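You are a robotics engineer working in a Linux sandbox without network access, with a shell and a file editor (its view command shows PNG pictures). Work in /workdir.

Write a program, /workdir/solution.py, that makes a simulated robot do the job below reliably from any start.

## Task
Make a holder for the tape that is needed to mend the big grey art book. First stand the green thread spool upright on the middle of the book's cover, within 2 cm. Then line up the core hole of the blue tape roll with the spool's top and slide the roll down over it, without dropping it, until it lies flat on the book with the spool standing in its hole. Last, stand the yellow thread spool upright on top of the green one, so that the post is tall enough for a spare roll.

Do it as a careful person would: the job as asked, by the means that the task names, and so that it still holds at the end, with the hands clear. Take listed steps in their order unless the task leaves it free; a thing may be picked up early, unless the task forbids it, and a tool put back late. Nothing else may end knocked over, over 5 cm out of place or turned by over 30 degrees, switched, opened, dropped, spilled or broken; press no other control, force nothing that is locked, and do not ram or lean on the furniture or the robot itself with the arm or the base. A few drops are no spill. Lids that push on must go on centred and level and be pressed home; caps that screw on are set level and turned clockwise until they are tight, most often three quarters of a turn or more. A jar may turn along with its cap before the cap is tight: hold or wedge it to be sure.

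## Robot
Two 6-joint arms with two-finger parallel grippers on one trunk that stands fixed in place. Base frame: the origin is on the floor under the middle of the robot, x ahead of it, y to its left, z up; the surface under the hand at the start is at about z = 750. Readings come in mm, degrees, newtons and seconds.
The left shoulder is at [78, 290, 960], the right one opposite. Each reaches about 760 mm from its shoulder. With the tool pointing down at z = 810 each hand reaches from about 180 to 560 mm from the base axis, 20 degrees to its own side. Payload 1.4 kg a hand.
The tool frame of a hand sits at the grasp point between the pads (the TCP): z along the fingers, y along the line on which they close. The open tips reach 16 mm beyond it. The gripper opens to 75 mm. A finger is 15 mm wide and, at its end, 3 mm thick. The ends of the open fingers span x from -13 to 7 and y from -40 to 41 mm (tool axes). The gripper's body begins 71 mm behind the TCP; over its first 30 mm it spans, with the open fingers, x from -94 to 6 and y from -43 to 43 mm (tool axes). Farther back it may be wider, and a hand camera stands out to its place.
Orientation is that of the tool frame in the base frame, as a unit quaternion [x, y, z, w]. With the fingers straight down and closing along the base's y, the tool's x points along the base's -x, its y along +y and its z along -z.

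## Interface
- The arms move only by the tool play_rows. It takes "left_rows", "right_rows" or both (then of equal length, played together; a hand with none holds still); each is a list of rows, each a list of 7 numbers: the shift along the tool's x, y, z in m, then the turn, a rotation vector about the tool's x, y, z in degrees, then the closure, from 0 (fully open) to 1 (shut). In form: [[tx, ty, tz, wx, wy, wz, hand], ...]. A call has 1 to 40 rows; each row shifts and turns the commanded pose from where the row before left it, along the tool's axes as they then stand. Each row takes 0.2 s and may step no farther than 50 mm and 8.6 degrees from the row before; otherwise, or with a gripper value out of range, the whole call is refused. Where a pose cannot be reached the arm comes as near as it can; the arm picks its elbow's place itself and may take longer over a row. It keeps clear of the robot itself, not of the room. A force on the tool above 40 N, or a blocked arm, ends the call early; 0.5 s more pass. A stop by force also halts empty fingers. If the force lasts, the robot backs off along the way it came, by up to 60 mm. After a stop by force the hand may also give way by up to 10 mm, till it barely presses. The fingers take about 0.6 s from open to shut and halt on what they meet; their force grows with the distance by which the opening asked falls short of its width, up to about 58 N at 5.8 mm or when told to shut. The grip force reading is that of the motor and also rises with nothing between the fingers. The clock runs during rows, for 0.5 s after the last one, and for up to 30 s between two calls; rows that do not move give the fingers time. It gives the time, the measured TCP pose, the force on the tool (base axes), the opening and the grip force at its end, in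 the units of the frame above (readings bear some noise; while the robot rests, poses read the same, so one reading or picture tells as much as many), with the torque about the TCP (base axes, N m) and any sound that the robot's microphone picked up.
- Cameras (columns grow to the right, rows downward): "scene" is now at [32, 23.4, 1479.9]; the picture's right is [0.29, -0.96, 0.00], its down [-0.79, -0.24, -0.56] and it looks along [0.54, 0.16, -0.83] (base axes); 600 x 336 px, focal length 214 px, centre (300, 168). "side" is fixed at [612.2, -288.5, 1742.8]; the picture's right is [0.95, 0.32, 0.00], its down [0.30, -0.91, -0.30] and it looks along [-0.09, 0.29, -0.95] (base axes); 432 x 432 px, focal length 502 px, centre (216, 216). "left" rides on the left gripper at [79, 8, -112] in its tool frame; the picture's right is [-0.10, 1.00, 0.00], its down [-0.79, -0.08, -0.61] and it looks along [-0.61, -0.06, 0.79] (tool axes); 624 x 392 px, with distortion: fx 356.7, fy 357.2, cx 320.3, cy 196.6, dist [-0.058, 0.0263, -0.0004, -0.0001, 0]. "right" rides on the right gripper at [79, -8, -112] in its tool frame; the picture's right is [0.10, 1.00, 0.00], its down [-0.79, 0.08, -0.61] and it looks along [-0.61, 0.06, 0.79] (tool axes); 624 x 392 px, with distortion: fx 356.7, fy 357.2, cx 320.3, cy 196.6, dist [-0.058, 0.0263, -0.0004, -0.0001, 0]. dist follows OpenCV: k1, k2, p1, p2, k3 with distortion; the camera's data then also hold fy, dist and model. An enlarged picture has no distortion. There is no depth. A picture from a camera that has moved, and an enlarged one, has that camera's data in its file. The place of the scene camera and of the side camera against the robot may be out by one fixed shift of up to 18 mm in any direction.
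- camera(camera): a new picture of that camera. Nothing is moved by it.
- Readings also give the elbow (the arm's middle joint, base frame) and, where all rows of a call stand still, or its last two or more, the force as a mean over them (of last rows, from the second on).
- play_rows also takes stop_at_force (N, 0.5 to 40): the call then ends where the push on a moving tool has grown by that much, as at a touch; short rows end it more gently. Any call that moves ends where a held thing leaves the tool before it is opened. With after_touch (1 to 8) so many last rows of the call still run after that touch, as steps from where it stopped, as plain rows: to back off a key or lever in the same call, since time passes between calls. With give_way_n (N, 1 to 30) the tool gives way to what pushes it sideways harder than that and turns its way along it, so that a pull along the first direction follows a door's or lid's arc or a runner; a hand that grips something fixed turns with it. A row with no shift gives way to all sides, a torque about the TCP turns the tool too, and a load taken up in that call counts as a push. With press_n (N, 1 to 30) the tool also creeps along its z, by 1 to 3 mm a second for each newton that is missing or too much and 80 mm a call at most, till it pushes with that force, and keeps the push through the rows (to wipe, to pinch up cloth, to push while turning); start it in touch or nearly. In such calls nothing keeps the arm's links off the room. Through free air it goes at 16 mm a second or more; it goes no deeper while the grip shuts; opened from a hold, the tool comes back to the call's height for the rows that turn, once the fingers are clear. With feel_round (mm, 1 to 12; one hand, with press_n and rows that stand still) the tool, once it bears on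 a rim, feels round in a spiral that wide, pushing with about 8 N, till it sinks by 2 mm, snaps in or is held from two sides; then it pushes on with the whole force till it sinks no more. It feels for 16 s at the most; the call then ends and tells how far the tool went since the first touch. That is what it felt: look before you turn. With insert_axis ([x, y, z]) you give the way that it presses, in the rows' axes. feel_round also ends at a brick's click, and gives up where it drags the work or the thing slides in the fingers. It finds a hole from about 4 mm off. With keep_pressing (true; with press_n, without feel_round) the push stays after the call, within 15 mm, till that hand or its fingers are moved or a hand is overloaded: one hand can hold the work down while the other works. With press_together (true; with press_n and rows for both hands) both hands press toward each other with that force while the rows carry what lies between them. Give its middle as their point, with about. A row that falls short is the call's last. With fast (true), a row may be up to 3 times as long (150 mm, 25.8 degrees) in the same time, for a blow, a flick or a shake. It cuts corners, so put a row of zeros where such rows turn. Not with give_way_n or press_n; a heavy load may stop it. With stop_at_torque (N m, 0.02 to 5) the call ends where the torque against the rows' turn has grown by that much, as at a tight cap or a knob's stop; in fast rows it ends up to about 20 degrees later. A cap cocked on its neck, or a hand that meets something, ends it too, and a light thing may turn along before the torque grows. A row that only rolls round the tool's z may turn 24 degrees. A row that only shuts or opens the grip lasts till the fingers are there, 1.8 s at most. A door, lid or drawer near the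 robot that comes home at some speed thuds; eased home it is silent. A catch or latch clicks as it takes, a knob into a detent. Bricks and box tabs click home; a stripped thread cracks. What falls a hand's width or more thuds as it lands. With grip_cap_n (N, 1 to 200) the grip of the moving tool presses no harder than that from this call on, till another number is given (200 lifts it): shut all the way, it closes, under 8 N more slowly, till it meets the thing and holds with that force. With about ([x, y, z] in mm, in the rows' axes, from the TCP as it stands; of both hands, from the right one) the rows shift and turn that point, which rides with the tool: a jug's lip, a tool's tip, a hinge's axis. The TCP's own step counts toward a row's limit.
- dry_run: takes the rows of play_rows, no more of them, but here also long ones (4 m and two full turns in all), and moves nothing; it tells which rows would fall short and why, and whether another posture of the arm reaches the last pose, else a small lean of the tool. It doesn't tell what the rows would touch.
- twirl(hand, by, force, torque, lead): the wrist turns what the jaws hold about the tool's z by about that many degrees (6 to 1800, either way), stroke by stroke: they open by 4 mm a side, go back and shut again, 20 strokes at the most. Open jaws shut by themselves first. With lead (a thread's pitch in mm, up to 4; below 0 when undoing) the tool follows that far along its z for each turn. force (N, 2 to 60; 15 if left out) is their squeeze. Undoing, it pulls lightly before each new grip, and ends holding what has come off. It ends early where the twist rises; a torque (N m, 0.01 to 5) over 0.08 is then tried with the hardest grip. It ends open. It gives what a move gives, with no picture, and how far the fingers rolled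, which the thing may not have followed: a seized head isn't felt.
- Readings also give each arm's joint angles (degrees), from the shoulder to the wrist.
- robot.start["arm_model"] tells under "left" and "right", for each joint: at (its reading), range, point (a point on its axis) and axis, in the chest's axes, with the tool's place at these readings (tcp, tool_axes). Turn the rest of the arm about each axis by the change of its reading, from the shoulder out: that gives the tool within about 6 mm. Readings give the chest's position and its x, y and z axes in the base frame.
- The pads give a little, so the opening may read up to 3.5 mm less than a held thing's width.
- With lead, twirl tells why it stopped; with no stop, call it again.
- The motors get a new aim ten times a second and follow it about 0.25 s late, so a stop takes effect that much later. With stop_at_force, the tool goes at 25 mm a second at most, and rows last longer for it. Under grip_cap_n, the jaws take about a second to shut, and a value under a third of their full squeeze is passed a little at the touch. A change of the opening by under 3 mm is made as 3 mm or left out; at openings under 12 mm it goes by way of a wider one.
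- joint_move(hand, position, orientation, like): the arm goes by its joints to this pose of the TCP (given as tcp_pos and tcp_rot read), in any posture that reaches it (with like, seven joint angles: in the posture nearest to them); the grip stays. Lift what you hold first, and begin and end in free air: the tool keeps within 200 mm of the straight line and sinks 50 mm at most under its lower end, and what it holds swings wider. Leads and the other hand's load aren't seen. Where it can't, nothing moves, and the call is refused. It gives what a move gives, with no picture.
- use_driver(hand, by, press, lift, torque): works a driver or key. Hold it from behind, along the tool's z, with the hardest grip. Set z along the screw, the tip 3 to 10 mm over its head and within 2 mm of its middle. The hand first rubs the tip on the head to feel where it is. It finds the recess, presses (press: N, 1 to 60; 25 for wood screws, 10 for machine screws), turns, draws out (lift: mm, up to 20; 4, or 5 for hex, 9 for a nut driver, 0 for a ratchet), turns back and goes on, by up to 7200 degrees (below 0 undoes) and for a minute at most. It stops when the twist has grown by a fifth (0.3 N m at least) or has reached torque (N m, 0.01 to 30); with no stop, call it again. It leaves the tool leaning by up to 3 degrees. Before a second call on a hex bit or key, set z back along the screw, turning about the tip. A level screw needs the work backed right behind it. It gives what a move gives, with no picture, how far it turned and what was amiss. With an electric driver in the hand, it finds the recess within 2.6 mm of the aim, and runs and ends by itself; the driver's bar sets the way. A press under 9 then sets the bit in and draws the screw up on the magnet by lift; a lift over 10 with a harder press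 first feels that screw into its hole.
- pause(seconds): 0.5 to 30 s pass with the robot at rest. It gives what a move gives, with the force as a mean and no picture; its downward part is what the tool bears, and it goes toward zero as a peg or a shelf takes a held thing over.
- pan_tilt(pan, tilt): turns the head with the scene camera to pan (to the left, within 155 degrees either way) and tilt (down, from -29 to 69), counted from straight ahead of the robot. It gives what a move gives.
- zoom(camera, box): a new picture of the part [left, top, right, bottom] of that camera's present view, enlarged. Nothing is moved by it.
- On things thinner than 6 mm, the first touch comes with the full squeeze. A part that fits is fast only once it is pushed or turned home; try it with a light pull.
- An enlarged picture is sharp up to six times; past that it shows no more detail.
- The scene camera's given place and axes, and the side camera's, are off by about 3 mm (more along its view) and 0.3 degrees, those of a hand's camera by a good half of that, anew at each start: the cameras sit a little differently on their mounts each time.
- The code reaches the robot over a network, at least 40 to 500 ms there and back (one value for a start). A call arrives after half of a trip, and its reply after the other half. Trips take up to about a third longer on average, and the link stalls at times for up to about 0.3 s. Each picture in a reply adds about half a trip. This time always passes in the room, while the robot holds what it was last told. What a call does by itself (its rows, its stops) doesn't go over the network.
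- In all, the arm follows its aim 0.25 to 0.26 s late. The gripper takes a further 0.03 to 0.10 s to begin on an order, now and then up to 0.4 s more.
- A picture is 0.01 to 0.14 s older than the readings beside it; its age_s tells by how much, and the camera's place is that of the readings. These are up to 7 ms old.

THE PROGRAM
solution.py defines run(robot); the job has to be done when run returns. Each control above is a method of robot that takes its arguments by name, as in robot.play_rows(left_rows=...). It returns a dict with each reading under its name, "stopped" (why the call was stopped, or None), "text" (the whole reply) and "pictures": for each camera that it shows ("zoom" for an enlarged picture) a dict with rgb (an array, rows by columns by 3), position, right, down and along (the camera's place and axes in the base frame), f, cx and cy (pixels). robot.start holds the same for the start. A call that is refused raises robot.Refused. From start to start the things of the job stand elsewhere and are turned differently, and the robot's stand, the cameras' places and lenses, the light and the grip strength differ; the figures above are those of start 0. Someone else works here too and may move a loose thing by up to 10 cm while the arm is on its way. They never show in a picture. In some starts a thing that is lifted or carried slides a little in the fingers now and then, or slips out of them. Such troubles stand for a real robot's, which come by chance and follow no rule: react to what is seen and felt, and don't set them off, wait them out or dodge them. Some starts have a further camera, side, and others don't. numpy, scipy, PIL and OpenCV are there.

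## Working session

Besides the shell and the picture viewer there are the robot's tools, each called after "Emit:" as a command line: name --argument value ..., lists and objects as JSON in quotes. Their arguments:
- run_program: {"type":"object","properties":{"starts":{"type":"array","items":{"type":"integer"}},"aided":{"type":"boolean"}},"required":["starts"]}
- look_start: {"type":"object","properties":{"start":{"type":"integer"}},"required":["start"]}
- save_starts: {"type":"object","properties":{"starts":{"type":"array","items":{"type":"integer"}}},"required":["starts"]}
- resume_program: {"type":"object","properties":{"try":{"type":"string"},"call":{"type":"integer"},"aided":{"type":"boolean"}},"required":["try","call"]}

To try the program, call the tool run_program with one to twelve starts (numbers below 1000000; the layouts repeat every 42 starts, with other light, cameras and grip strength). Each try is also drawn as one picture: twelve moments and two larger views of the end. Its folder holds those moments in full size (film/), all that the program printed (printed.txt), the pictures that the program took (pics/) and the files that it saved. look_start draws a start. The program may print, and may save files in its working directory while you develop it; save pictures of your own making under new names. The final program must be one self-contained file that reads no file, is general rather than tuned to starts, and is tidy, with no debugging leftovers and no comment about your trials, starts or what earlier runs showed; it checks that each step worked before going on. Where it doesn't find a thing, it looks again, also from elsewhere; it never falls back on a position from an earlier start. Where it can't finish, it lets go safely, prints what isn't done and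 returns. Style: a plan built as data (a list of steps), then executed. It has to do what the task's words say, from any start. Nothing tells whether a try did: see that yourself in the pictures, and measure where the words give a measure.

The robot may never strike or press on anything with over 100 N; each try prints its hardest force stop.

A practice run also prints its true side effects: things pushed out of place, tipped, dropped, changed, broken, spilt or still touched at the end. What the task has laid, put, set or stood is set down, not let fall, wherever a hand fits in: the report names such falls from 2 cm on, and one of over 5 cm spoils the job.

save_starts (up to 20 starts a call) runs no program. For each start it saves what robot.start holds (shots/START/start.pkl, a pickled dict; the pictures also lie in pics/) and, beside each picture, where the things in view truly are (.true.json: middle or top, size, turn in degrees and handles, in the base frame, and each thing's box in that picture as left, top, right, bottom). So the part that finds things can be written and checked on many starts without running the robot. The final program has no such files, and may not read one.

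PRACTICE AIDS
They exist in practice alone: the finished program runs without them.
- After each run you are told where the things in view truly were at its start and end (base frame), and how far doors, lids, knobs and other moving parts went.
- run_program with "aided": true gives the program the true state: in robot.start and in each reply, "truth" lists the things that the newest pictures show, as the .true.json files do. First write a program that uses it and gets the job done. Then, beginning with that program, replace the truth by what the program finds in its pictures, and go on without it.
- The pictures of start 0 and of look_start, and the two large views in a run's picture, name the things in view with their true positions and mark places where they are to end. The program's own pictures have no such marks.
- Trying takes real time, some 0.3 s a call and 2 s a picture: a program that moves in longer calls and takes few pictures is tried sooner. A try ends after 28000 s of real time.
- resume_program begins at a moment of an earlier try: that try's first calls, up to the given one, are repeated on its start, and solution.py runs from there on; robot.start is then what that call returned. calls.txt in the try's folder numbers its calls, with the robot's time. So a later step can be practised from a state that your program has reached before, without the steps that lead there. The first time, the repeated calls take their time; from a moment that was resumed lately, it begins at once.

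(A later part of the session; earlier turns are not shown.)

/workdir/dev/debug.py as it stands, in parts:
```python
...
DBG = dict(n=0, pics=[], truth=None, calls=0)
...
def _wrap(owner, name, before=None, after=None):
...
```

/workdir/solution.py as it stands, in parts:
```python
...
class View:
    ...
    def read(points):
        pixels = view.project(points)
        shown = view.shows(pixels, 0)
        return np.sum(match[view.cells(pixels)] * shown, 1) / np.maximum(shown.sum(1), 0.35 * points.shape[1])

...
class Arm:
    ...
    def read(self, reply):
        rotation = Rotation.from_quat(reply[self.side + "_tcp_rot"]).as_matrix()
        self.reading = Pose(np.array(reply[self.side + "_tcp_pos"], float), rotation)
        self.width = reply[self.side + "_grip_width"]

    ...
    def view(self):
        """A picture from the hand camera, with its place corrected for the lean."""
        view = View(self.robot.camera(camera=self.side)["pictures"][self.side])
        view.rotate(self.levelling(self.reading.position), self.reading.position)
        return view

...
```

```bash
cd /workdir; cat src/f_skills.py src/g_job.py
```

```text
# ---------------------------------------------------------------- taking and setting down

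def travel(table, arm, pose):
    """Goes to a pose, no higher than it takes to pass well over everything on the way."""
    start = arm.as_true(arm.aim)
    points = np.vstack([*hand_points(arm.width), *([rim_points(arm.hold)] if arm.hold else [])])
    lowest = 930 if arm.is_resting() else min(start.position[2], pose.position[2])
    for height in np.arange(lowest, lowest + 160, 10):
        first, last = (shifted(end, up=max(height - end.position[2], 0)) for end in (start, pose))
        swept = placed(arm.line(first, last, 15), points) - arm.bias
        if min(table.clearance(swept).min(), swept[..., 2].min() - table.floor) > 36:
            break
    arm.move(first, last, step=30 if arm.hold else 45)
    if last.position[2] > pose.position[2]:
        arm.move(pose, step=20)


def lift(arm, height, step=15.0):
    arm.move(shifted(arm.as_true(arm.aim), up=height), step=step)


def check_unmoved(table):
    if table.refresh():
        raise Setback("something has been moved")


def see_standing(arm, view, guess, doubt, least_share):
    """Finds a thing that rests on something in a hand picture, and levels the hand's frame on it."""
    upright = is_upright(guess)
    places = grid(guess.centre, doubt, doubt, 4 if doubt > 20 else 3)
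    thing, share = find_thing(view, guess.name, places, [guess.axis], 5 if upright else 12)
    if share < least_share:
        raise Setback(f"the hand camera does not find the {LABEL[guess.name]} where it was")
    if upright and share > 0.7 and is_upright(thing, 10):
        return arm.learn_lean(view, thing)
    return thing._replace(axis=UP) if upright else thing


def see_held(arm, view):
    """Measures how the thing sits in the fingers now, and hides it in the view."""
    guess = in_room(arm.pose, arm.hold)
    thing, share = fit_thing(view, guess, 10)
    if share < 0.7:
        pivots = Rotation.from_rotvec(np.outer((0, -15, 15, -30, 30), arm.pose.rotation[:, 1]), degrees=True)
        slid = find_thing(view, guess.name, grid(guess.centre, 21, 21, 3), pivots.apply(guess.axis), 12)
        thing, share = max((thing, share), slid, key=lambda fit: fit[1])
    if share < 0.4:
        raise Setback(f"the hand camera does not find the {LABEL[guess.name]} in the fingers")
    arm.hold = in_tool(arm.pose, thing)
    view.hide(rim_points(thing))


def reach_for(table, move):
    """Brings the hand into its grip, looking at the thing from ever nearer. Gives the thing in tool axes."""
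    arm, grip = move.arm, move.grip
    known = table.things[grip.hold.name]
    thing = known._replace(centre=known.centre + arm.bias)
    pose = Pose(move.pose.position + arm.bias, move.pose.rotation)
    arm.grip(grip.opening)
    travel(table, arm, Pose(shifted(pose, LOOKOUT, 15).position, pose.rotation @ turn("y", 8)))
    check_unmoved(table)
    sightings = []
    for doubt, least_share, back, up in ((44, 0.55, 35, 25), (18, 0.45, 0, 0)):
        thing = see_standing(arm, arm.view(), thing, doubt, least_share)
        sightings.append((arm.reading.position, thing.centre))
        pose = aligned(pose, grip.hold, thing)
        arm.learn_bias(known, thing)
        arm.approach(shifted(pose, back, up))
    for last in (False, False, True):
        thing = see_standing(arm, arm.view(), thing, 12, 0.25)
        pose = aligned(pose, grip.hold, thing)
        miss = arm.pose.position - pose.position
        if last or level_length(miss) < 5 and -9 < miss[2] < 6:
            break
        arm.approach(pose)
    if np.linalg.norm(miss) > 16:
        raise Setback(f"the fingers do not get to the {LABEL[known.name]}")
    hold = in_tool(arm.pose, thing)
    arm.learn_yaw(sightings[0], (arm.reading.position, thing.centre))
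    arm.learn_bias(known, in_room(arm.pose, hold))
    return hold


def pull(table, move):
    """Hooks the shut fingers into the roll and slides it to its target."""
    arm = move.arm
    lane = move.target.centre - table.things["tape"].centre
    reach_for(table, move)
    start = arm.as_true(arm.aim)
    arm.move(Pose(start.position + lane, start.rotation), step=10)
    lift(arm, 70)


def take(table, move):
    """Closes the fingers on a thing, lifts it and checks that it came along."""
    arm = move.arm
    hold = reach_for(table, move)
    arm.grip(0)
    arm.hold = hold
    del table.things[hold.name]
    lift(arm, 50, step=12)
    see_held(arm, arm.view())


def touch_down(arm, height, doubt):
    """Lowers the hand in small steps till its load bears, within doubt of the given height of the TCP.

    A hand whose load bears stops sinking and creeps outward instead.
    """
    stalls = 0
    while arm.reading.position[2] > height - doubt + 1:
        before = arm.reading.position
        lift(arm, -3)
        outward, _, rise = (arm.reading.position - before) @ arm.heading(before)
        stalls = stalls + 1 if -rise - outward / 2 < 0.6 else 0
        above = arm.reading.position[2] - height
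        if stalls >= 1 and above < 3 or stalls >= 2 and above < doubt:
            return
        if stalls >= 5:
            raise Setback(f"something is in the way of the {LABEL[arm.hold.name]}")


def see_below(arm, base, height_doubt, least_share):
    """Finds the spool that stands under the held thing. Gives it and the way from its top to that thing's foot."""
    view = arm.view()
    see_held(arm, view)
    seen, share = find_thing(view, base.name, grid(base.centre, 12, height_doubt, 2), [UP], 1.5, height_doubt + 1)
    if share < least_share or level_length(seen.centre - base.centre) > 18:
        raise Setback(f"the hand camera does not find the {LABEL[base.name]} under the {LABEL[arm.hold.name]}")
    miss = end_of(in_room(arm.pose, arm.hold), -1) - end_of(seen, 1)
    return resting_on(base.name, end_of(seen, 1) - SPOOL_H * UP), miss


def hover_over(table, arm, pose, landmark):
    """Brings the held thing to a pose, after a look past it at a landmark there."""
    ahead, held = unit(pose.rotation[:, 2] * LEVEL), in_room(pose, arm.hold)
    aside = np.cross(UP, ahead)
    aside *= np.sign(aside @ (held.centre - pose.position if held.name == "tape" else SHOULDER[arm.side] * [0, 1, 0]))
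    lookout = pose.position + arm.bias - LOOKOUT * ahead + (RADIUS[held.name] + 42) * aside + 8 * UP
    travel(table, arm, Pose(lookout, pose.rotation))
    check_unmoved(table)
    view = arm.view()
    see_held(arm, view)
    seen = see_standing(arm, view, landmark._replace(centre=landmark.centre + arm.bias), 32, 0.55)
    arm.learn_bias(landmark, seen)
    pose = aligned(pose, arm.hold, held._replace(centre=held.centre + arm.bias, axis=UP))
    arm.approach(pose)


def slide_over(table, arm, pose, base):
    """Lines the held roll up with a spool and lowers it round the spool, leaving room for the inner finger."""
    offset = 8 * unit((pose.position - base.centre) * LEVEL)
    short = arm.heading(pose.position) @ [-10, 0, SPOOL_H + 22]
    hover_over(table, arm, Pose(pose.position + offset + short, pose.rotation), base)
    _, miss = see_below(arm, base._replace(centre=base.centre + arm.bias), 0, 0.1)
    bottom = arm.reading.position - miss + offset - SPOOL_H * UP
    for gap in (SPOOL_H + 12, SPOOL_H - 5, 25, 8):
        arm.nudge(bottom + gap * UP)
        if gap > SPOOL_H and level_length(arm.reading.position - bottom) > 9:
            raise Setback("the tape roll does not come in line with the green spool")
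    touch_down(arm, bottom[2], 6)


def stack_on(table, arm, pose, base):
    """Lowers the held spool onto another, step by step as the hand camera shows them in line."""
    hover_over(table, arm, shifted(pose, up=17), table.things["tape"])
    base = base._replace(centre=base.centre + arm.bias)
    for _ in range(14):
        base, miss = see_below(arm, base, 14, 0.25)
        off, gap, goal = level_length(miss), miss[2], arm.reading.position - miss
        if off < 6.5 and gap < 2.5:
            return
        if off < 4 and gap < 8:
            touch_down(arm, goal[2], 0)
        elif gap < 2.5:
            lift(arm, 28)
        else:
            arm.nudge(goal + arm.heading(goal) @ [-1.5, 0, np.clip(gap - 4, 3, 7)])
    raise Setback("the yellow spool does not come in line with the green one")


def lower_at(table, arm, pose, target):
    """Lowers the held thing onto a bare place."""
    travel(table, arm, Pose(pose.position + arm.bias + 40 * UP, pose.rotation))
    check_unmoved(table)
    see_held(arm, arm.view())
    pose = aligned(pose, arm.hold, target._replace(centre=target.centre + arm.bias))
    for gap in (18, 7):
        arm.approach(shifted(pose, up=gap), step=10)
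    touch_down(arm, pose.position[2], 16)


def set_down(table, arm, target, base=None):
    """Brings the held thing to its target, lined up on the base spool if there is one, and lets go."""
    cost, pose = best_pose(table, arm, arm.hold, target, release_opening(arm.hold))
    if not np.isfinite(cost):
        raise Setback(f"the {LABEL[target.name]} cannot be set down there as it is held")
    if base is None:
        lower_at(table, arm, pose, target)
    else:
        (slide_over if target.name == "tape" else stack_on)(table, arm, pose, base)
    let_go(arm)


def let_go(arm):
    opening, arm.hold = release_opening(arm.hold), None
    arm.grip(opening)
    lift(arm, 85)


# ---------------------------------------------------------------- the job

Step = namedtuple("Step", "text name base rise slack")
STEPS = [
    Step("stand the green spool on the middle of the book", "green", None, 0.0, 11.0),
    Step("slide the tape roll down over the green spool", "tape", "green", 0.0, 22.0),
    Step("stand the yellow spool on top of the green one", "yellow", "green", SPOOL_H, 8.0),
]
MOST_MOVES = 16


def goal_of(table, step):
    middle = table.things[step.base].centre if step.base else table.book[:3]
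    return resting_on(step.name, middle * LEVEL + (table.book[2] + step.rise) * UP)


def is_done(table, step, leeway=0.0):
    thing = table.things.get(step.name)
    if thing is None or not is_upright(thing) or step.base and step.base not in table.things:
        return False
    miss = thing.centre - goal_of(table, step).centre
    return level_length(miss) < step.slack + leeway and abs(miss[2]) < 10


def open_steps(table):
    """The steps from the first one that is not done; one that is built upon gets some leeway."""
    for k, step in enumerate(STEPS):
        if not is_done(table, step, 6.0 * any(is_done(table, later) for later in STEPS[k + 1:])):
            return STEPS[k:]
    return []


def plan(table, arms, steps):
    """The next move for the first of the steps; things of later steps that are in its place go first."""
    step, later = steps[0], [later.name for later in steps[1:] if later.name in table.things]
    goal = goal_of(table, step)
    for name in reversed(later):
        if level_length(table.things[name].centre - goal.centre) < RADIUS[name] + RADIUS[step.name] + 25:
            return move_aside(table, arms, name, np.array([goal.centre]))
    return next_move(table, arms, step.name, goal, later)


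def nearest_spot(table, arm):
    """The free spot on which the arm best sets down what it holds."""
    def cost(spot):
        way = level_length(spot.centre - arm.pose.position)
        return best_pose(table, arm, arm.hold, spot, release_opening(arm.hold))[0] + way / 80

    spots = [spot for _, spot in free_spots(table, arm.hold.name, [arm], 24)]
    if not spots:
        raise Setback(f"there is no free spot for the {LABEL[arm.hold.name]}")
    return min(spots, key=cost)


def deliver(table, arm, step, target):
    """Sets the held thing down: at the target, or with none at the step's goal; failing that, on a free spot."""
    for attempt in range(5):
        try:
            if target is None and attempt < 3:
                return set_down(table, arm, goal_of(table, step), table.things.get(step.base))
            return set_down(table, arm, target if attempt == 0 else nearest_spot(table, arm))
        except Setback as setback:
            print(setback)
            back_off(arm)
            if not arm.hold:
                return
    set_down_by_feel(table, arm)


def set_down_by_feel(table, arm):
    """The last resort: lowers the held thing over a free spot until it bears, and lets go."""
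    with suppress(Setback):
        spot = nearest_spot(table, arm)
        pose = best_pose(table, arm, arm.hold, spot, release_opening(arm.hold))[1]
        travel(table, arm, Pose(pose.position + arm.bias + 40 * UP, pose.rotation))
    with suppress(Setback):
        gap = rim_points(in_room(arm.pose, arm.hold))[:, 2].min() - arm.bias[2] - table.floor
        touch_down(arm, arm.reading.position[2] - gap, 40)
    with suppress(Setback):
        let_go(arm)


def back_off(arm):
    with suppress(Setback):
        lift(arm, 40)
    if arm.width < 8:
        arm.hold = None


def carry_out(table, step, move):
    to_goal = move.target.name == step.name and np.allclose(move.target.centre, goal_of(table, step).centre)
    try:
        (take if move.grip.opening else pull)(table, move)
    except Setback as setback:
        print(setback)
        move.arm.failed_poses.append(move.pose)
        back_off(move.arm)
    if move.arm.hold:
        deliver(table, move.arm, step, None if to_goal else move.target)


def run(robot):
    table, arms = Table(robot), [Arm(robot, side) for side in SHOULDER]
    steps = STEPS
    for moves_left in range(MOST_MOVES, -1, -1):
        for arm in arms:
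            arm.rest()
        table.survey()
        if table.book is None:
            break
        steps = open_steps(table)
        if not steps or not moves_left or steps[0].name not in table.things:
            break
        move = plan(table, arms, steps)
        if not np.isfinite(move.cost):
            break
        carry_out(table, steps[0], move)
    print("Not done: " + "; ".join(step.text for step in steps) if steps else "The tape holder stands.")
```

```bash
cd /workdir; cat src/c_arm.py src/d_survey.py
```

```text
# ---------------------------------------------------------------- arms

SHOULDER = {"left": np.array([60.0, 300.0, 960.0]), "right": np.array([60.0, -300.0, 960.0])}
FINGERS_DOWN = np.diag([-1.0, 1.0, -1.0])
FULL_OPENING = 75.0
FULL_STRETCH = 507.0

Posture = namedtuple("Posture", "stretch droop room")


def posture(side, pose):
    """How far an arm is stretched in a pose, its upper arm's angle from upright and the least room left in its joints."""
    wrist = pose.position - 166.6 * pose.rotation[..., 2] - 44 * pose.rotation[..., 0] - SHOULDER[side]
    local = turn("z", -bearing(wrist)) @ pose.rotation
    pitch = np.arctan2(local[..., 0, 2], -local[..., 2, 2])
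    sway = np.degrees(np.arcsin(np.clip(local[..., 1, 2], -1, 1)))
    out = level_length(wrist) - 20 - 73.8 * np.sin(pitch)
    rise = wrist[..., 2] + 73.8 * np.cos(pitch)
    stretch, upper, lower = np.hypot(out, rise), 264.0, 252.2
    elbow = np.arccos(np.clip((stretch ** 2 - upper ** 2 - lower ** 2) / (2 * upper * lower), -1, 1))
    droop = np.arctan2(out, rise) - np.arctan2(lower * np.sin(elbow), upper + lower * np.cos(elbow))
    bend = 166.2 - np.degrees(pitch + droop + elbow)
    unrolled = turn("y", -np.degrees(pitch)) @ turn("x", sway) @ FINGERS_DOWN
    roll = bearing((unrolled.swapaxes(-1, -2) @ local)[..., 0])
    room = np.min([88 - np.abs(bend), 88 - np.abs(sway), 118 - np.abs(roll), (out - 60) / 3], 0)
    return Posture(stretch, np.degrees(droop), room)


def shifted(pose, back=0.0, up=0.0):
    """The pose drawn back along the fingers and raised."""
    return Pose(pose.position - back * pose.rotation[:, 2] + up * UP, pose.rotation)


def in_tool(pose, thing):
    return Thing(thing.name, (thing.centre - pose.position) @ pose.rotation, thing.axis @ pose.rotation)


def in_room(pose, hold):
    return Thing(hold.name, pose.position + pose.rotation @ hold.centre, pose.rotation @ hold.axis)


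def aligned(pose, hold, thing):
    """The pose, turned as little as may be, in which the hold coincides with the thing."""
    axis = pose.rotation @ hold.axis
    rotation = swing(axis, thing.axis * np.sign(axis @ thing.axis)) @ pose.rotation
    return Pose(thing.centre - rotation @ hold.centre, rotation)


class Arm:
    """One arm with its gripper and its hand camera.

    The hand is turned by a few degrees against its reading. That lean is measured on the things
    that it sees, and all poses that go in and out of this class are corrected for it.
    """

    def __init__(self, robot, side):
        self.robot, self.side = robot, side
        self.lean = np.eye(3)
        self.bias = np.zeros(3)
        self.closure = 0.0
        self.hold = None
        self.astray = False
        self.failed_poses = []
        self.read(robot.start)
        self.aim = self.reading

    def read(self, reply):
        rotation = Rotation.from_quat(reply[self.side + "_tcp_rot"]).as_matrix()
        self.reading = Pose(np.array(reply[self.side + "_tcp_pos"], float), rotation)
        self.width = reply[self.side + "_grip_width"]

    def heading(self, position):
        return turn("z", bearing(position - SHOULDER[self.side]))

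    def levelling(self, position):
        """The rotation from the read to the true hand, for the hand at this position."""
        heading = self.heading(position)
        return heading @ self.lean @ heading.swapaxes(-1, -2)

    def as_true(self, pose):
        return Pose(pose.position, self.levelling(pose.position) @ pose.rotation)

    def as_read(self, pose):
        return Pose(pose.position, self.levelling(pose.position).swapaxes(-1, -2) @ pose.rotation)

    @property
    def pose(self):
        return self.as_true(self.reading)

    def line(self, start, end, step):
        """Poses on the straight way from start to end, bent round the shoulder, the hand turning with the arm."""
        first, last = (self.heading(pose.position).T @ pose.rotation for pose in (start, end))
        twist = Rotation.from_matrix(first.T @ last).as_rotvec(degrees=True)
        fine = np.linspace(0, 1, 201)
        way = start.position + fine[:, None] * (end.position - start.position) - SHOULDER[self.side]
        radii = level_length(way)
        way[:, :2] *= np.maximum(min(radii[0], radii[-1], 330) / radii, 1)[:, None]
        turned = np.abs(np.diff(np.unwrap(bearing(way), period=360))) + np.linalg.norm(twist) / 200
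        rows = np.append(0, np.cumsum(np.maximum(turned / 7, np.linalg.norm(np.diff(way, axis=0), axis=1) / step) + 1e-6))
        shares = np.interp(np.linspace(0, rows[-1], int(rows[-1]) + 2)[1:], rows, fine)
        positions = SHOULDER[self.side] + np.stack([np.interp(shares, fine, part) for part in way.T], -1)
        twists = Rotation.from_rotvec(shares[:, None] * twist, degrees=True).as_matrix()
        return Pose(positions, self.heading(positions) @ first @ twists)

    def within_reach(self, pose):
        """The read pose, drawn toward the shoulder as far as it takes to keep the elbow bent."""
        beyond = max(posture(self.side, pose).stretch - FULL_STRETCH, 0)
        return Pose(pose.position - beyond * self.heading(pose.position)[:, 0], pose.rotation)

    def play(self, aims):
        """Plays one row for each aim. Gives why the arm was stopped, or None."""
        for first in range(0, len(aims), 40):
            rows = []
            for aim in aims[first:first + 40]:
                shift = (aim.position - self.aim.position) @ self.aim.rotation / 1000
                twist = Rotation.from_matrix(self.aim.rotation.T @ aim.rotation).as_rotvec(degrees=True)
                rows.append([*shift.tolist(), *twist.tolist(), self.closure])
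                self.aim = aim
            reply = self.robot.play_rows(**{self.side + "_rows": rows})
            self.read(reply)
            if reply["stopped"] or any("out of reach" in key for key in reply):
                self.aim, self.astray = self.reading, True
                far_short = np.linalg.norm(aims[-1].position - self.reading.position) > 25
                return reply["stopped"] or ("it does not reach so far" if far_short else None)
        return None

    def move(self, *poses, step=40.0):
        """Moves through the poses in straight lines."""
        aims, start = [], self.aim
        for pose in poses:
            end = self.within_reach(self.as_read(pose))
            aims += [Pose(*aim) for aim in zip(*self.line(start, end, step))]
            start = end
        stopped = self.play(aims)
        if stopped:
            raise Setback(f"the {self.side} arm was stopped: {stopped}")

    def approach(self, pose, step=15.0):
        """Moves a short way, allowing for how far the soft arm trails its aim.

        The arm sags while its shoulder rises, so in that case it comes from above and nearer.
        """
        trail = self.aim.position - self.reading.position
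        position = pose.position + np.clip(trail, [-8, -8, -8], [8, 8, 0])
        if posture(self.side, self.as_read(pose)).droop < posture(self.side, self.reading).droop - 0.4:
            nearer = pose.position + self.heading(position) @ [-9, 0, 28]
            self.move(shifted(self.as_true(self.aim), up=26), Pose(nearer, pose.rotation), step=step)
            position = pose.position + self.heading(position) @ [2, 0, -2]
        position[2] = min(position[2], self.aim.position[2] + max(pose.position[2] - self.reading.position[2], 0))
        self.move(Pose(position, pose.rotation), step=step)

    def nudge(self, position):
        self.approach(Pose(position, self.as_true(self.aim).rotation), step=10)

    def grip(self, opening):
        self.closure = float(np.clip(1 - opening / FULL_OPENING, 0, 1))
        self.play([self.aim] * 2)

    def view(self):
        """A picture from the hand camera, with its place corrected for the lean."""
        view = View(self.robot.camera(camera=self.side)["pictures"][self.side])
        view.rotate(self.levelling(self.reading.position), self.reading.position)
        return view

    def learn_lean(self, view, thing):
        """Levels the hand's frame on a thing that stands upright; gives the thing in that frame."""
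        fix, pivot = swing(thing.axis, UP), self.reading.position
        heading = self.heading(pivot)
        self.lean = heading.T @ fix @ heading @ self.lean
        view.rotate(fix, pivot)
        return Thing(thing.name, pivot + fix @ (thing.centre - pivot), UP)

    def learn_yaw(self, first, second):
        """Turns the hand's frame so that two sightings of one thing agree; each is the hand's and the thing's place."""
        way = (second[0] - first[0]) * LEVEL
        seeming = (way - second[1] + first[1]) * LEVEL
        error = np.clip((bearing(way) - bearing(seeming) + 180) % 360 - 180, -7, 7)
        self.lean = turn("z", error * ramp(level_length(way), 20, 90)) @ self.lean

    def learn_bias(self, by_head, by_hand):
        """Notes how the hand's frame is shifted against the head's, from a thing that both have seen."""
        bias = by_hand.centre - by_head.centre
        if level_length(bias) > 38:
            raise Setback(f"the {LABEL[by_head.name]} has been moved")
        self.bias = bias

    def rest_pose(self):
        outward = np.sign(SHOULDER[self.side][1])
        return Pose(np.array([200, 520 * outward, 1000.0]), turn("z", 50 * outward) @ turn("y", -10) @ FINGERS_DOWN)

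    def is_resting(self):
        return np.linalg.norm(self.aim.position - self.rest_pose().position) < 20

    def rest(self):
        """Goes up and out to the side, clear of the table and of the head camera's view."""
        if self.is_resting():
            return
        now, rest = self.as_true(self.aim), self.rest_pose()
        with suppress(Setback):
            self.move(shifted(now, up=max(930 - now.position[2], 0)), rest)
        if self.astray:
            with suppress(self.robot.Refused):
                orientation = Rotation.from_matrix(rest.rotation).as_quat().tolist()
                self.read(self.robot.joint_move(hand=self.side, position=rest.position.tolist(), orientation=orientation))
                self.aim, self.astray = rest, False


# ---------------------------------------------------------------- the table, as the head sees it

LOOK_AT = [(540, 0), (480, 400), (480, -400), (300, 0), (780, 0)]
LYING_AXES = list(turn("z", np.arange(0, 180, 20))[..., 0])
LEANING_AXES = [rotation @ turn("y", tilt)[:, 2] for tilt in (18, 36) for rotation in turn("z", np.arange(0, 360, 45))]


class Table:
    """Where the book and the loose things are, and where the table is bare."""

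    def __init__(self, robot):
        self.robot = robot
        self.book = None
        self.things = {}
        self.bare = np.zeros(MAP.shape[:2])
        self.camera = None
        self.facing = None

    def face(self, spot):
        if spot != self.facing:
            way = np.array([*spot, TABLE_Z]) - self.robot.start["pictures"]["scene"]["position"]
            tilt = np.degrees(np.arctan2(-way[2], level_length(way)))
            self.robot.pan_tilt(pan=float(bearing(way)), tilt=float(min(tilt, 66)))
            self.camera, self.facing = View(self.robot.camera(camera="scene")["pictures"]["scene"]), spot

    def zoom(self, point, radius):
        """An enlarged picture from the head that shows the given radius round a point."""
        size = self.camera.size
        half = self.camera.focal[0] * radius / np.linalg.norm(point - self.camera.origin) * size / size[1]
        half = np.clip(half, size / 12, size / 2)
        middle = np.clip(self.camera.project(point), half, size - half)
        reply = self.robot.zoom(camera="scene", box=[*(middle - half).tolist(), *(middle + half).tolist()])
        return View(reply["pictures"]["zoom"])

    @property
    def floor(self):
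        """The table's height as the head camera sees it."""
        return self.book[2] - BOOK_SIZE[2]

    def surface(self, places):
        """The places, set on the table or on the book."""
        top = places * LEVEL + self.book[2] * UP
        return top - np.multiply.outer(distance_to_book(self.book, top) > 0, BOOK_SIZE[2] * UP)

    def find_book(self, wide, radii=(230, 330), least_share=0.68):
        def best_fit(view, guesses):
            fits = [(*fit_book(view, align_book(view, guess)), guess[4]) for guess in guesses]
            return max(fits, key=lambda fit: fit[1].mean() + 0.5 * fit[2])[:2]

        guesses = search_book(wide)
        if guesses:
            middle = best_fit(wide, guesses)[0][:3]
            for radius in radii:
                near = [guess for guess in guesses if level_length(guess[:3] - middle) < 120]
                pose, sides = best_fit(self.zoom(middle, radius), near or guesses)
                if sides.mean() > least_share:
                    return pose
        return None

    def find(self, wide, name, standing_only=False):
        """Looks for a thing, first as it should stand, then as it may have fallen. Gives it and its share."""
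        places = self.surface(np.pad(MAP.reshape(-1, 2), ((0, 0), (0, 1))))
        ways = [(places + UP * HEIGHT[name] / 2, [UP], 1)]
        if name == "yellow" and "green" in self.things:
            ways.insert(0, (grid(self.things["green"].centre + UP * SPOOL_H, 16, 0), [UP], 1))
        if not standing_only:
            ways.append((places + UP * 26, LEANING_AXES, 10) if name == "tape" else (places + UP * SPOOL_R, LYING_AXES, 10))
        best = (None, 0.0)
        for centres, axes, slack in ways:
            for guess in search_thing(wide, name, centres, axes, 1 if standing_only else 3):
                near = centres[np.linalg.norm(centres - guess.centre, axis=1) < 80]
                fit = find_thing(self.zoom(guess.centre, 70), name, near, axes, slack, slack)
                best = max(best, fit, key=lambda fit: fit[1])
                if best[1] > 0.75:
                    return best
        return best

    def refresh(self):
        """Follows what the head, past the arm, plainly sees in a new place. Tells whether there was any."""
        self.face(LOOK_AT[0])
        wide, moved = self.zoom(np.array([*LOOK_AT[0], TABLE_Z]), 350), False
        if np.sort(fit_book(wide, self.book, 0.5)[1])[-3:].mean() < 0.6:
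            book = self.find_book(wide, (330,), 0.6)
            if book is not None and level_length(book[:3] - self.book[:3]) > 8:
                self.book, moved = book, True
        for name, known in list(self.things.items()):
            if not search_thing(wide, name, grid(known.centre, 8, 0), [known.axis], 1):
                thing, share = self.find(wide, name, standing_only=True)
                if share > 0.75 and np.linalg.norm(thing.centre - known.centre) > 12:
                    self.things[name], moved = thing, True
        return moved

    def survey(self):
        """Finds the book and the things anew, turning the head further while any is missing."""
        self.book, self.things = None, {}
        for spot in 2 * LOOK_AT:
            self.face(spot)
            wide = self.zoom(np.array([*spot, TABLE_Z]), 350)
            if spot == LOOK_AT[0]:
                ahead = wide
            if self.book is None:
                self.book = self.find_book(wide)
            for name in HEIGHT:
                if self.book is not None and name not in self.things:
                    thing, share = self.find(wide, name)
                    self.things.update({name: thing} if share > 0.5 else {})
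            if len(self.things) == len(HEIGHT):
                break
        if self.book is not None:
            self.map_bare(ahead)

    def map_bare(self, view):
        """Marks the plain stretch of table that the book lies on, with the room round each place."""
        colours, rough, seen = map_view(view, self.floor)
        shadows = steepness(cv2.GaussianBlur(np.log(colours + 10), (0, 0), 2))
        plain = seen & (rough - shadows < 0.035) & (steepness(cv2.GaussianBlur(chroma(colours), (0, 0), 1)) < 0.017)
        places = np.dstack([MAP, np.full(seen.shape, self.floor)])
        sights = unit(view.origin - places)
        for thing in self.things.values():
            nearest = places + sights * np.sum((thing.centre - places) * sights, -1, keepdims=True)
            plain |= seen & (distance_to_thing(thing, nearest) < 22)
        from_book = distance_to_book(self.book, places)
        core = cv2.erode(plain.astype(np.uint8), np.ones((3, 3)))
        _, labels = cv2.connectedComponents(core, connectivity=4)
        near = np.min([level_length(places - thing.centre) for thing in self.things.values()] + [from_book + 20], 0) < 90
        counts = np.bincount(labels[near & (core > 0) & (from_book > 0)], minlength=2)
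        table = cv2.dilate((labels == max(counts.argmax(), 1)).astype(np.uint8), np.ones((3, 3))) | (from_book < 14)
        table = cv2.morphologyEx(table, cv2.MORPH_CLOSE, np.ones((4, 4)))
        self.bare = cv2.distanceTransform(table, cv2.DIST_L2, 5) * MAP_STEP

    def without(self, name):
        """The table as it would be with one thing gone."""
        table = copy.copy(self)
        table.things = {other: thing for other, thing in self.things.items() if other != name}
        return table

    def room_at(self, points):
        """The radius of bare table round each point."""
        cells = np.clip(np.rint((points[..., :2] - MAP[0, 0]) / MAP_STEP), 0, np.array(self.bare.shape) - 1).astype(int)
        return self.bare[cells[..., 0], cells[..., 1]]

    def clearance(self, points, ignore=None):
        """Distances from points to the book and to the loose things."""
        others = [distance_to_thing(thing, points) for name, thing in self.things.items() if name != ignore]
        return np.min([distance_to_book(self.book, points)] + others, 0)
```

```bash
cd /workdir; cat src/e_plan.py; cat dev/debug.py; cat dev/build.sh; cat dev/brief.sh
```

```text
# ---------------------------------------------------------------- choosing grips, poses and spots

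Grip = namedtuple("Grip", "hold opening cost")
Move = namedtuple("Move", "cost arm grip pose target")
NO_MOVE = Move(np.inf, None, None, None, None)
HEADINGS = turn("z", np.arange(0, 360, 10))
EXTRA_MOVE = 4.0
LOOKOUT = 100.0


def hand_points(opening):
    """Points on the fingers, and on the gripper's body and camera, in tool axes."""
    edge = [(7, 16), (7, 0), (7, -20), (7, -40), (7, -60), (-3, 16), (-16, -2), (-30, -20), (-55, -45), (-85, -55)]
    thickness = lambda z: np.interp(z, (-60, -20, 0, 16), (23, 11, 6, 3))
    fingers = [(x, side * (opening / 2 + back * thickness(z)), z) for x, z in edge for side in (-1, 1) for back in (0, 1)]
    body = [(x, y, z) for x in (6, -44, -94) for y in (-43, -15, 15, 43) for z in (-71, -101)]
    camera = [(x, y, z) for x, z in ((101, -123), (84, -136), (88, -105), (70, -119), (40, -115)) for y in (-19, 0, 19)]
    return np.array(fingers, float), np.array(body + camera, float)


def rim_points(hold):
    """Points round both ends of a held thing, in tool axes."""
    rim = RADIUS[hold.name] * turn("z", np.arange(0, 360, 30))[..., 0]
    ends = np.vstack([rim + UP * HEIGHT[hold.name] / 2, rim - UP * HEIGHT[hold.name] / 2])
    return hold.centre + ends @ swing(UP, hold.axis).T


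def placed(pose, points):
    return pose.position[..., None, :] + points @ pose.rotation.swapaxes(-1, -2)


def grip_at(name, pitch, offset, opening, cost, roll=0.0):
    """A grip on an upright thing whose middle is at offset from the TCP, the fingers leaning along x."""
    rotation = turn("y", -pitch) @ FINGERS_DOWN @ turn("z", roll)
    return Grip(Thing(name, np.array(offset, float) @ rotation, UP @ rotation), opening, cost)


def grips_for(thing):
    """The ways to hold a thing: a spool across its barrel, the roll by its wall."""
    if thing.name == "tape":
        wall = (ROLL_R + HOLE_R) / 2 + 1
        return [grip_at("tape", pitch, (-4, side * wall, -8), 54.0, ((pitch - 43) / 10) ** 2)
                for pitch in (25, 35, 41, 45, 48, 51) for side in (-1, 1)]
    if is_upright(thing, 30):
        ways = [(pitch, (-4, 0, -2), ((pitch - 40) / 14) ** 2) for pitch in (0, 10, 20, 30, 36, 41, 45, 49, 53, 56)]
        ways += [(pitch, (0, 0, -12), 6.0) for pitch in (56, 59, 62)]
    else:
        ways = [(pitch, (np.sign(pitch) * 3, 0, 0), 0.0) for pitch in (-90, -65, -42, -38, 50, 54, 70, 90)]
    return [grip_at(thing.name, pitch, offset, opening, cost + (FULL_OPENING - opening) / 15)
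            for pitch, offset, cost in ways for opening in (FULL_OPENING, 56.0)]


def hooks():
    """The ways to drag the roll with shut fingers: hooked over the near edge of its hole, or bearing on that edge."""
    for pitch in (45, 50, 54, 58, 62, 66):
        for roll in (0, -30, 30, -50, 50):
            tip = turn("y", -pitch) @ FINGERS_DOWN @ turn("z", roll) @ [7, 0, 16]
            for depth, cost in ((13, 0), (7, 3), (-1, 8)):
                offset = tip + [HOLE_R - depth * np.tan(np.radians(pitch)) - 2, 0, depth - ROLL_H / 2]
                yield grip_at("tape", pitch, offset, 0.0, cost + (pitch - 45) / 10 + abs(roll) / 30, roll)


def excess(value, scale):
    return (np.maximum(value, 0) / scale) ** 2


def strain(table, arm, pose, hold, opening):
    """How awkward poses are for an arm, by stretch, wrist joints and nearness; infinite if unfit."""
    stretch, _, room = posture(arm.side, arm.as_read(Pose(pose.position + arm.bias, pose.rotation)))
    rear = pose.position + pose.rotation @ [101, 0, -123 - LOOKOUT]
    tucked = np.minimum(level_length(rear - SHOULDER[arm.side]), rear[..., 0] + 10)
    fit = (stretch < FULL_STRETCH + 10) & (room > 2) & (tucked > 130)
    cost = excess(stretch - 440, 30) + excess(stretch - 492, 6) + excess(25 - room, 12) + excess(175 - tucked, 20)
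    cost[~fit] = np.inf
    for failed in arm.failed_poses:
        alike = pose.rotation[..., 2] @ failed.rotation[:, 2] > np.cos(np.radians(12))
        cost += 3 * alike * (np.linalg.norm(pose.position - failed.position, axis=-1) < 25)
    pose = Pose(pose.position[fit], pose.rotation[fit])
    fingers, body = (placed(pose, points) for points in hand_points(opening))
    body_gap = np.minimum(table.clearance(body, hold.name), body[..., 2] - table.floor).min(-1)
    finger_gap = (distance_to_book(table.book, fingers) + 14 * (table.surface(fingers)[..., 2] > table.floor + 1)).min(-1)
    finger_gap = np.minimum(finger_gap, fingers[..., 2].min(-1) - table.floor + 30)
    for thing in table.things.values():
        if thing.name != hold.name:
            finger_gap = np.minimum(finger_gap, distance_to_thing(thing, fingers).min(-1) + 8)
    gap = np.minimum(body_gap, finger_gap)
    over_clutter = (fingers[..., 2] < table.floor + 35) & (table.room_at(fingers) == 0)
    askew = 1 - np.abs(np.sum(pose.rotation[..., 1] * arm.heading(pose.position)[..., 1], -1))
    cost[fit] += np.where(gap > 1, excess(25 - gap, 9) + 3 * np.maximum(7 - gap, 0), np.inf)
    cost[fit] += 10 * over_clutter.mean(-1) + 2 * askew
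    return cost


def poses_for(hold, thing):
    """All round a thing, the poses in which the hold coincides with it."""
    signs = [np.sign(thing.axis[2])] if is_upright(thing, 45) else [1, -1]
    rotations = np.concatenate([swing(UP, thing.axis * sign) @ HEADINGS @ swing(hold.axis * way, UP)
                                for sign in signs for way in (1, -1)])
    return Pose(thing.centre - rotations @ hold.centre, rotations)


def best_pose(table, arm, hold, thing, opening):
    """The least awkward pose in which the hold coincides with the thing, and its strain."""
    poses = poses_for(hold, thing)
    costs = strain(table, arm, poses, hold, opening)
    return costs.min(), Pose(poses.position[costs.argmin()], poses.rotation[costs.argmin()])


def best_carry(table, arms, thing, target):
    """The arm, grip and taking pose with which a thing is best brought to a target in one go."""
    best = NO_MOVE
    for grip in sorted(grips_for(thing), key=lambda grip: grip.cost):
        for arm in arms:
            if grip.cost < best.cost:
                cost, pose = best_pose(table, arm, grip.hold, thing, grip.opening)
                if grip.cost + cost < best.cost:
                    cost += grip.cost + 1.5 * best_pose(table, arm, grip.hold, target, release_opening(grip.hold))[0]
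                    best = Move(cost, arm, grip, pose, target) if cost < best.cost else best
    return best


def best_pull(table, arms, roll):
    """The best way to slide a far roll nearer along a free lane."""
    best = NO_MOVE
    for arm in arms:
        length = np.clip(level_length(roll.centre - SHOULDER[arm.side]) - 610, 60, 160)
        for grip in hooks():
            poses = poses_for(grip.hold, roll)
            lanes = -length * unit(poses.rotation[..., 2] * LEVEL)
            costs = grip.cost + strain(table, arm, poses, grip.hold, 0.0)
            for k in np.flatnonzero(costs < best.cost):
                along = np.linspace(0.2, 1, 5)[:, None] * lanes[k]
                hand = Pose(poses.position[k] + along, np.tile(poses.rotation[k], (5, 1, 1)))
                cost = costs[k] + strain(table, arm, hand, grip.hold, 0.0).mean() / 2
                room = min(table.clearance(roll.centre + along, "tape").min(), table.room_at(roll.centre + lanes[k]) + 10)
                if cost < best.cost and room > ROLL_R + 8:
                    target = roll._replace(centre=roll.centre + lanes[k])
                    best = Move(cost, arm, grip, Pose(poses.position[k], poses.rotation[k]), target)
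    return best


def release_opening(hold):
    return ROLL_R - HOLE_R + 13 if hold.name == "tape" else 66.0


def free_spots(table, name, arms, count):
    """Bare places on the table for a thing, those first that the given arms reach most easily."""
    places = np.pad(MAP[::3, ::3].reshape(-1, 2), ((0, 0), (0, 1)), constant_values=table.floor)
    room = np.minimum(table.room_at(places), table.clearance(places + 10 * UP, name)) - RADIUS[name]
    cost = np.where(room > 15, excess(60 - room, 20), np.inf)
    for arm in arms:
        cost += ((level_length(places - SHOULDER[arm.side]) - 450) / 90) ** 2
    spots = []
    while len(spots) < count and np.isfinite(cost.min()):
        spots.append((cost.min(), resting_on(name, places[cost.argmin()])))
        cost[level_length(places - places[cost.argmin()]) < 45] = np.inf
    return spots


def best_route(table, arms, thing, goal):
    """The first move of the best way to the goal, with the cost of the whole way.

    The way may lead over a free spot, where the other hand takes over, and may begin with a pull.
    """
    best = best_carry(table, arms, thing, goal)
    for spot_cost, spot in free_spots(table, thing.name, arms, 8):
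        if EXTRA_MOVE + 0.2 * spot_cost < best.cost:
            first = best_carry(table, arms, thing, spot)
            cost = EXTRA_MOVE + 0.2 * spot_cost + first.cost
            if cost < best.cost:
                cost += best_carry(table, arms, spot, goal).cost
                best = first._replace(cost=cost) if cost < best.cost else best
    far = min(level_length(thing.centre - shoulder) for shoulder in SHOULDER.values()) > 660
    if thing.name == "tape" and far and is_upright(thing):
        pull = best_pull(table, arms, thing)
        if pull.cost + EXTRA_MOVE < best.cost:
            cost = pull.cost + EXTRA_MOVE + best_route(table, arms, pull.target, goal).cost
            best = pull._replace(cost=min(cost, 80.0)) if cost <= best.cost else best
    return best


def move_aside(table, arms, name, keep_clear):
    """The best move that puts a thing on a free spot, away from some places."""
    best = NO_MOVE
    for spot_cost, spot in free_spots(table, name, arms, 16):
        nearness = max(130 - level_length(keep_clear - spot.centre).min(), 0) / 15
        if 0.3 * spot_cost + nearness ** 2 < best.cost:
            move = best_carry(table, arms, table.things[name], spot)
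            cost = move.cost + 0.3 * spot_cost + nearness ** 2
            best = move._replace(cost=cost) if cost < best.cost else best
    return best


def next_move(table, arms, name, goal, movable):
    """The next move toward a thing's goal; first, if need be, one that clears a movable thing out of the way."""
    thing = table.things[name]
    best = best_route(table, arms, thing, goal)
    for other in movable:
        if best.cost > 2 * EXTRA_MOVE and level_length(table.things[other].centre - thing.centre) < 330:
            free = best_route(table.without(other), arms, thing, goal)
            if free.cost + EXTRA_MOVE < best.cost:
                behind = free.pose.position - 150 * unit(free.pose.rotation[:, 2] * LEVEL)
                lane = np.linspace(thing.centre, free.target.centre, 5)
                aside = move_aside(table, arms, other, np.vstack([lane, lane + behind - thing.centre]))
                if free.cost + EXTRA_MOVE + 0.3 * aside.cost < best.cost:
                    return aside
    return best




# ======== development logging (not part of the final program)
import pickle, time, traceback
np.set_printoptions(precision=1, suppress=True, linewidth=200)
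DBG = dict(n=0, pics=[], truth=None, calls=0)
_log = []
_print = print
def print(*a):
    _log.append(' '.join(map(str, a)))
    if isinstance(a[0], Setback):
        _log[-1] = '#%d SETBACK ' % DBG['calls'] + _log[-1]
        DBG['n'] += 1
        if DBG['n'] > 9: raise RuntimeError('too many setbacks')
        if 'camera does not' in _log[-1]: _draw(DBG['lastview'], [DBG['found'][0]], 'fail %d %.2f' % (DBG['calls'], DBG['found'][1]))
def _v(x): return '(' + ' '.join('%.1f' % k for k in x) + ')'
def _wrap(owner, name, before=None, after=None):
    g = globals(); f = g[name] if owner is None else getattr(owner, name)
    def w(*a, **k):
        if before: before(*a, **k)
        r = f(*a, **k)
        if after: after(r, *a, **k)
        return r
    if owner is None: g[name] = w
    else: setattr(owner, name, w)
class Spy:
    def __init__(s, r): s._r = r; s.start = r.start; s.Refused = r.Refused
    def __getattr__(s, k):
        f = getattr(s._r, k)
        def w(**kw):
            DBG['calls'] += 1
            r = f(**kw)
            if 'left_tcp_pos' in r: DBG['last'] = r
            if r.get('truth'): DBG['truth'] = r['truth']
            extra = [(key, r[key]) for key in r if not key.startswith(('left_', 'right_', 'chest', 'head')) and key not in ('text', 'pictures', 'truth', 'clock', 'stopped', 'taken', 'stops so far') and 'joints allow' not in key and 'times; it has' not in key]
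            if extra or r.get('stopped'): print('  !!', DBG['calls'], k, r.get('stopped'), extra)
            return r
        return w
def _played(r, arm, aims, **k):
    L = arm.heading(arm.reading.position); l = DBG['last']
    print('   #%d %s n%d at' % (DBG['calls'], arm.side[0], len(aims)), _v(arm.reading.position), 'lag', _v((arm.reading.position - arm.aim.position) @ L),
          'd%.0f' % posture(arm.side, arm.aim)[0], 'F', _v(np.array(l[arm.side + '_force']) @ L), 'w%.1f/%.0f' % (arm.width, l[arm.side + '_finger_force']), k or '')
_wrap(Arm, 'play', after=_played)
def _draw(view, things, text):
    im = np.ascontiguousarray(view.rgb[..., ::-1].clip(0, 255).astype(np.uint8))
    for t in things:
        if t is None: continue
        l, _, b, col = outline(t.name, t.centre, t.axis, view.origin)
        for x, y in view.project(t.centre + l @ own_axes(t.centre, t.axis, view.origin)):
            if abs(x) < 2000 and abs(y) < 2000: cv2.circle(im, (int(x * 4), int(y * 4)), 5, (0, 0, 255), -1, shift=2)
    im = np.ascontiguousarray(im[::-1, ::-1]); cv2.putText(im, text, (5, 20), 0, .7, (0, 255, 255), 2)
    cv2.imwrite('d%03d_%s.jpg' % (DBG['calls'], text.split()[0]), im)
def _fitted(r, view, guess, *a, **k): DBG['share'] = max(DBG.get('share', 0), r[1]); DBG['lastshare'] = r[1]; DBG['lastview'] = view
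_wrap(None, 'fit_thing', after=_fitted)
def _reset(*a, **k): DBG['share'] = 0; DBG['lastview'] = a[1]
def _seen(r, arm, view, guess, *a, **k):
    L = arm.heading(arm.reading.position)
    print('  #%d see' % DBG['calls'], guess.name, 's%.2f' % DBG['share'], None if r is None else 'moved %s rel %s lean %s' % (_v((r.centre - guess.centre) @ L), _v((r.centre - arm.reading.position) @ L), _v(Rotation.from_matrix(arm.lean).as_rotvec(degrees=True))))
    _draw(view, [r], 'see %d %.2f' % (DBG['calls'], DBG['share'])); DBG['seen'] = (view, r)
_wrap(None, 'see_standing', _reset, _seen)
def _held(r, arm, view):
    L = arm.heading(arm.reading.position); t = in_room(arm.pose, arm.hold); s = DBG.get('seen', (0, 0))
    print('  #%d held' % DBG['calls'], t.name, 's%.2f' % DBG['share'], 'rel', _v((t.centre - arm.reading.position) @ L), 'tilt', _v(np.degrees(t.axis @ L)[:2]),
          'OVER ' + _v((t.centre - s[1].centre) @ L) if s[0] is view and s[1] else '')
    _draw(view, [t], 'held %d %.2f' % (DBG['calls'], DBG['share']))
_wrap(None, 'see_held', _reset, _held)
def _surveyed(r, table):
    b = table.book
    print('#%d SURVEY book' % DBG['calls'], None if b is None else _v(b), *['%s %s%s' % (n, _v(t.centre - (0 if b is None else b[:3])), '' if is_upright(t, 3) else ' axis' + _v(t.axis)) for n, t in table.things.items()])
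_wrap(Table, 'survey', after=_surveyed)
def _take(table, ch):
    print('#%d %s' % (DBG['calls'], 'PULL' if ch.grip.opening == 0 else 'TAKE'), ch.grip.hold.name, ch.arm.side, 'cost %.1f pitch %.0f yaw %.0f d%.0f' % (ch.cost, np.degrees(np.arccos(-ch.pose.rotation[2, 2])), bearing((ch.arm.heading(ch.pose.position).T @ ch.pose.rotation)[:, 1]) - 90, posture(ch.arm.side, ch.arm.as_read(Pose(ch.pose.position + ch.arm.bias, ch.pose.rotation)))[0]), 'hold', _v(ch.grip.hold.centre))
_wrap(None, 'reach_for', _take)
_wrap(None, 'set_down', lambda table, arm, goal, base=None: print('#%d PUT' % DBG['calls'], goal.name, _v(goal.centre), 'bias', _v(arm.bias), 'GOAL' if distance_to_book(table.book, goal.centre - 100 * UP) < 0 else ''))
_wrap(None, 'touch_down', lambda arm, h, d: print('  touch, expected at %.1f' % h))
_wrap(None, 'let_go', lambda arm: print('#%d LETGO' % DBG['calls']))
def _below(r, arm, base, *a):
    L = arm.heading(arm.reading.position); t = in_room(arm.pose, arm.hold)
    print('  #%d below s%.2f' % (DBG['calls'], DBG['found'][1]), 'moved', _v((r[0].centre - base.centre) @ L), 'MISS', _v(r[1] @ L))
    _draw(DBG['lastview'], [DBG['found'][0], t], 'held %d %.2f' % (DBG['calls'], DBG['found'][1]))
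_wrap(None, 'find_thing', after=lambda r, *a, **k: DBG.update(found=r))
_wrap(None, 'see_below', after=_below)
_wrap(Table, 'refresh', after=lambda r, table: (print('  #%d refresh' % DBG['calls'], r), r and _surveyed(r, table)))
_wrap(Table, 'find', after=lambda r, table, wide, name, **k: r[1] < 0.8 and print('  #%d find' % DBG['calls'], name, 's%.2f' % r[1], k, r[0] and _v(r[0].centre)))
_wrap(None, 'fit_book', after=lambda r, view, pose, *a: a and print('  book sides', _v(r[1])))
_run = run
def run(robot):
    try:
        _run(Spy(robot))
    except Exception:
        print(traceback.format_exc()); _print('CRASH', traceback.format_exc()[-300:])
    finally:
        open('dbg.txt', 'w').write('\n'.join(_log) + '\n'); _print(_log[-1][:150])
#!/bin/sh
cd /workdir; cat src/[a-z]_*.py > dev/prog.py
if [ "$1" = final ]; then cp dev/prog.py solution.py; else cat dev/prog.py dev/debug.py $1 > solution.py; fi
#!/bin/sh
# usage: brief.sh RUN
for d in /workdir/runs/$1_*; do n=${d##*start}; echo "== $n (layout $((n%42)))"; grep -E "SETBACK|!!|TAKE|PULL|Error|Not done" $d/dbg.txt | sed -e 's/ hold (.*//' -e 's/the hand camera does not find/NOFIND/' -e "s/hand out of reach, approached as far as the arm can//" | cut -c1-170; done
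```

```bash
cd /workdir; cat >> dev/debug.py <<'EOF'
def _keep(arm, view):
    v = copy.copy(view); v.rgb = view.rgb.clip(0, 255).astype(np.uint8); v.smooth = None; v.hidden = None
    pickle.dump((v.__dict__, tuple(arm.pose), tuple(arm.hold)), open('h%03d.pkl' % DBG['calls'], 'wb'))
_wrap(None, 'see_held', _keep)
EOF
sh dev/build.sh; python3 -c "import ast;ast.parse(open('solution.py').read())"; ls runs | tail -15; df -h /workdir | tail -1
```

```text
024_start147
024_start148
024_start165
025_start173
025_start174
025_start176
025_start178
025_start179
025_start180
025_start182
025_start183
025_start187
025_start188
025_start191
025_start192
/dev/vda        252G  3.8G   78G   5% /
```

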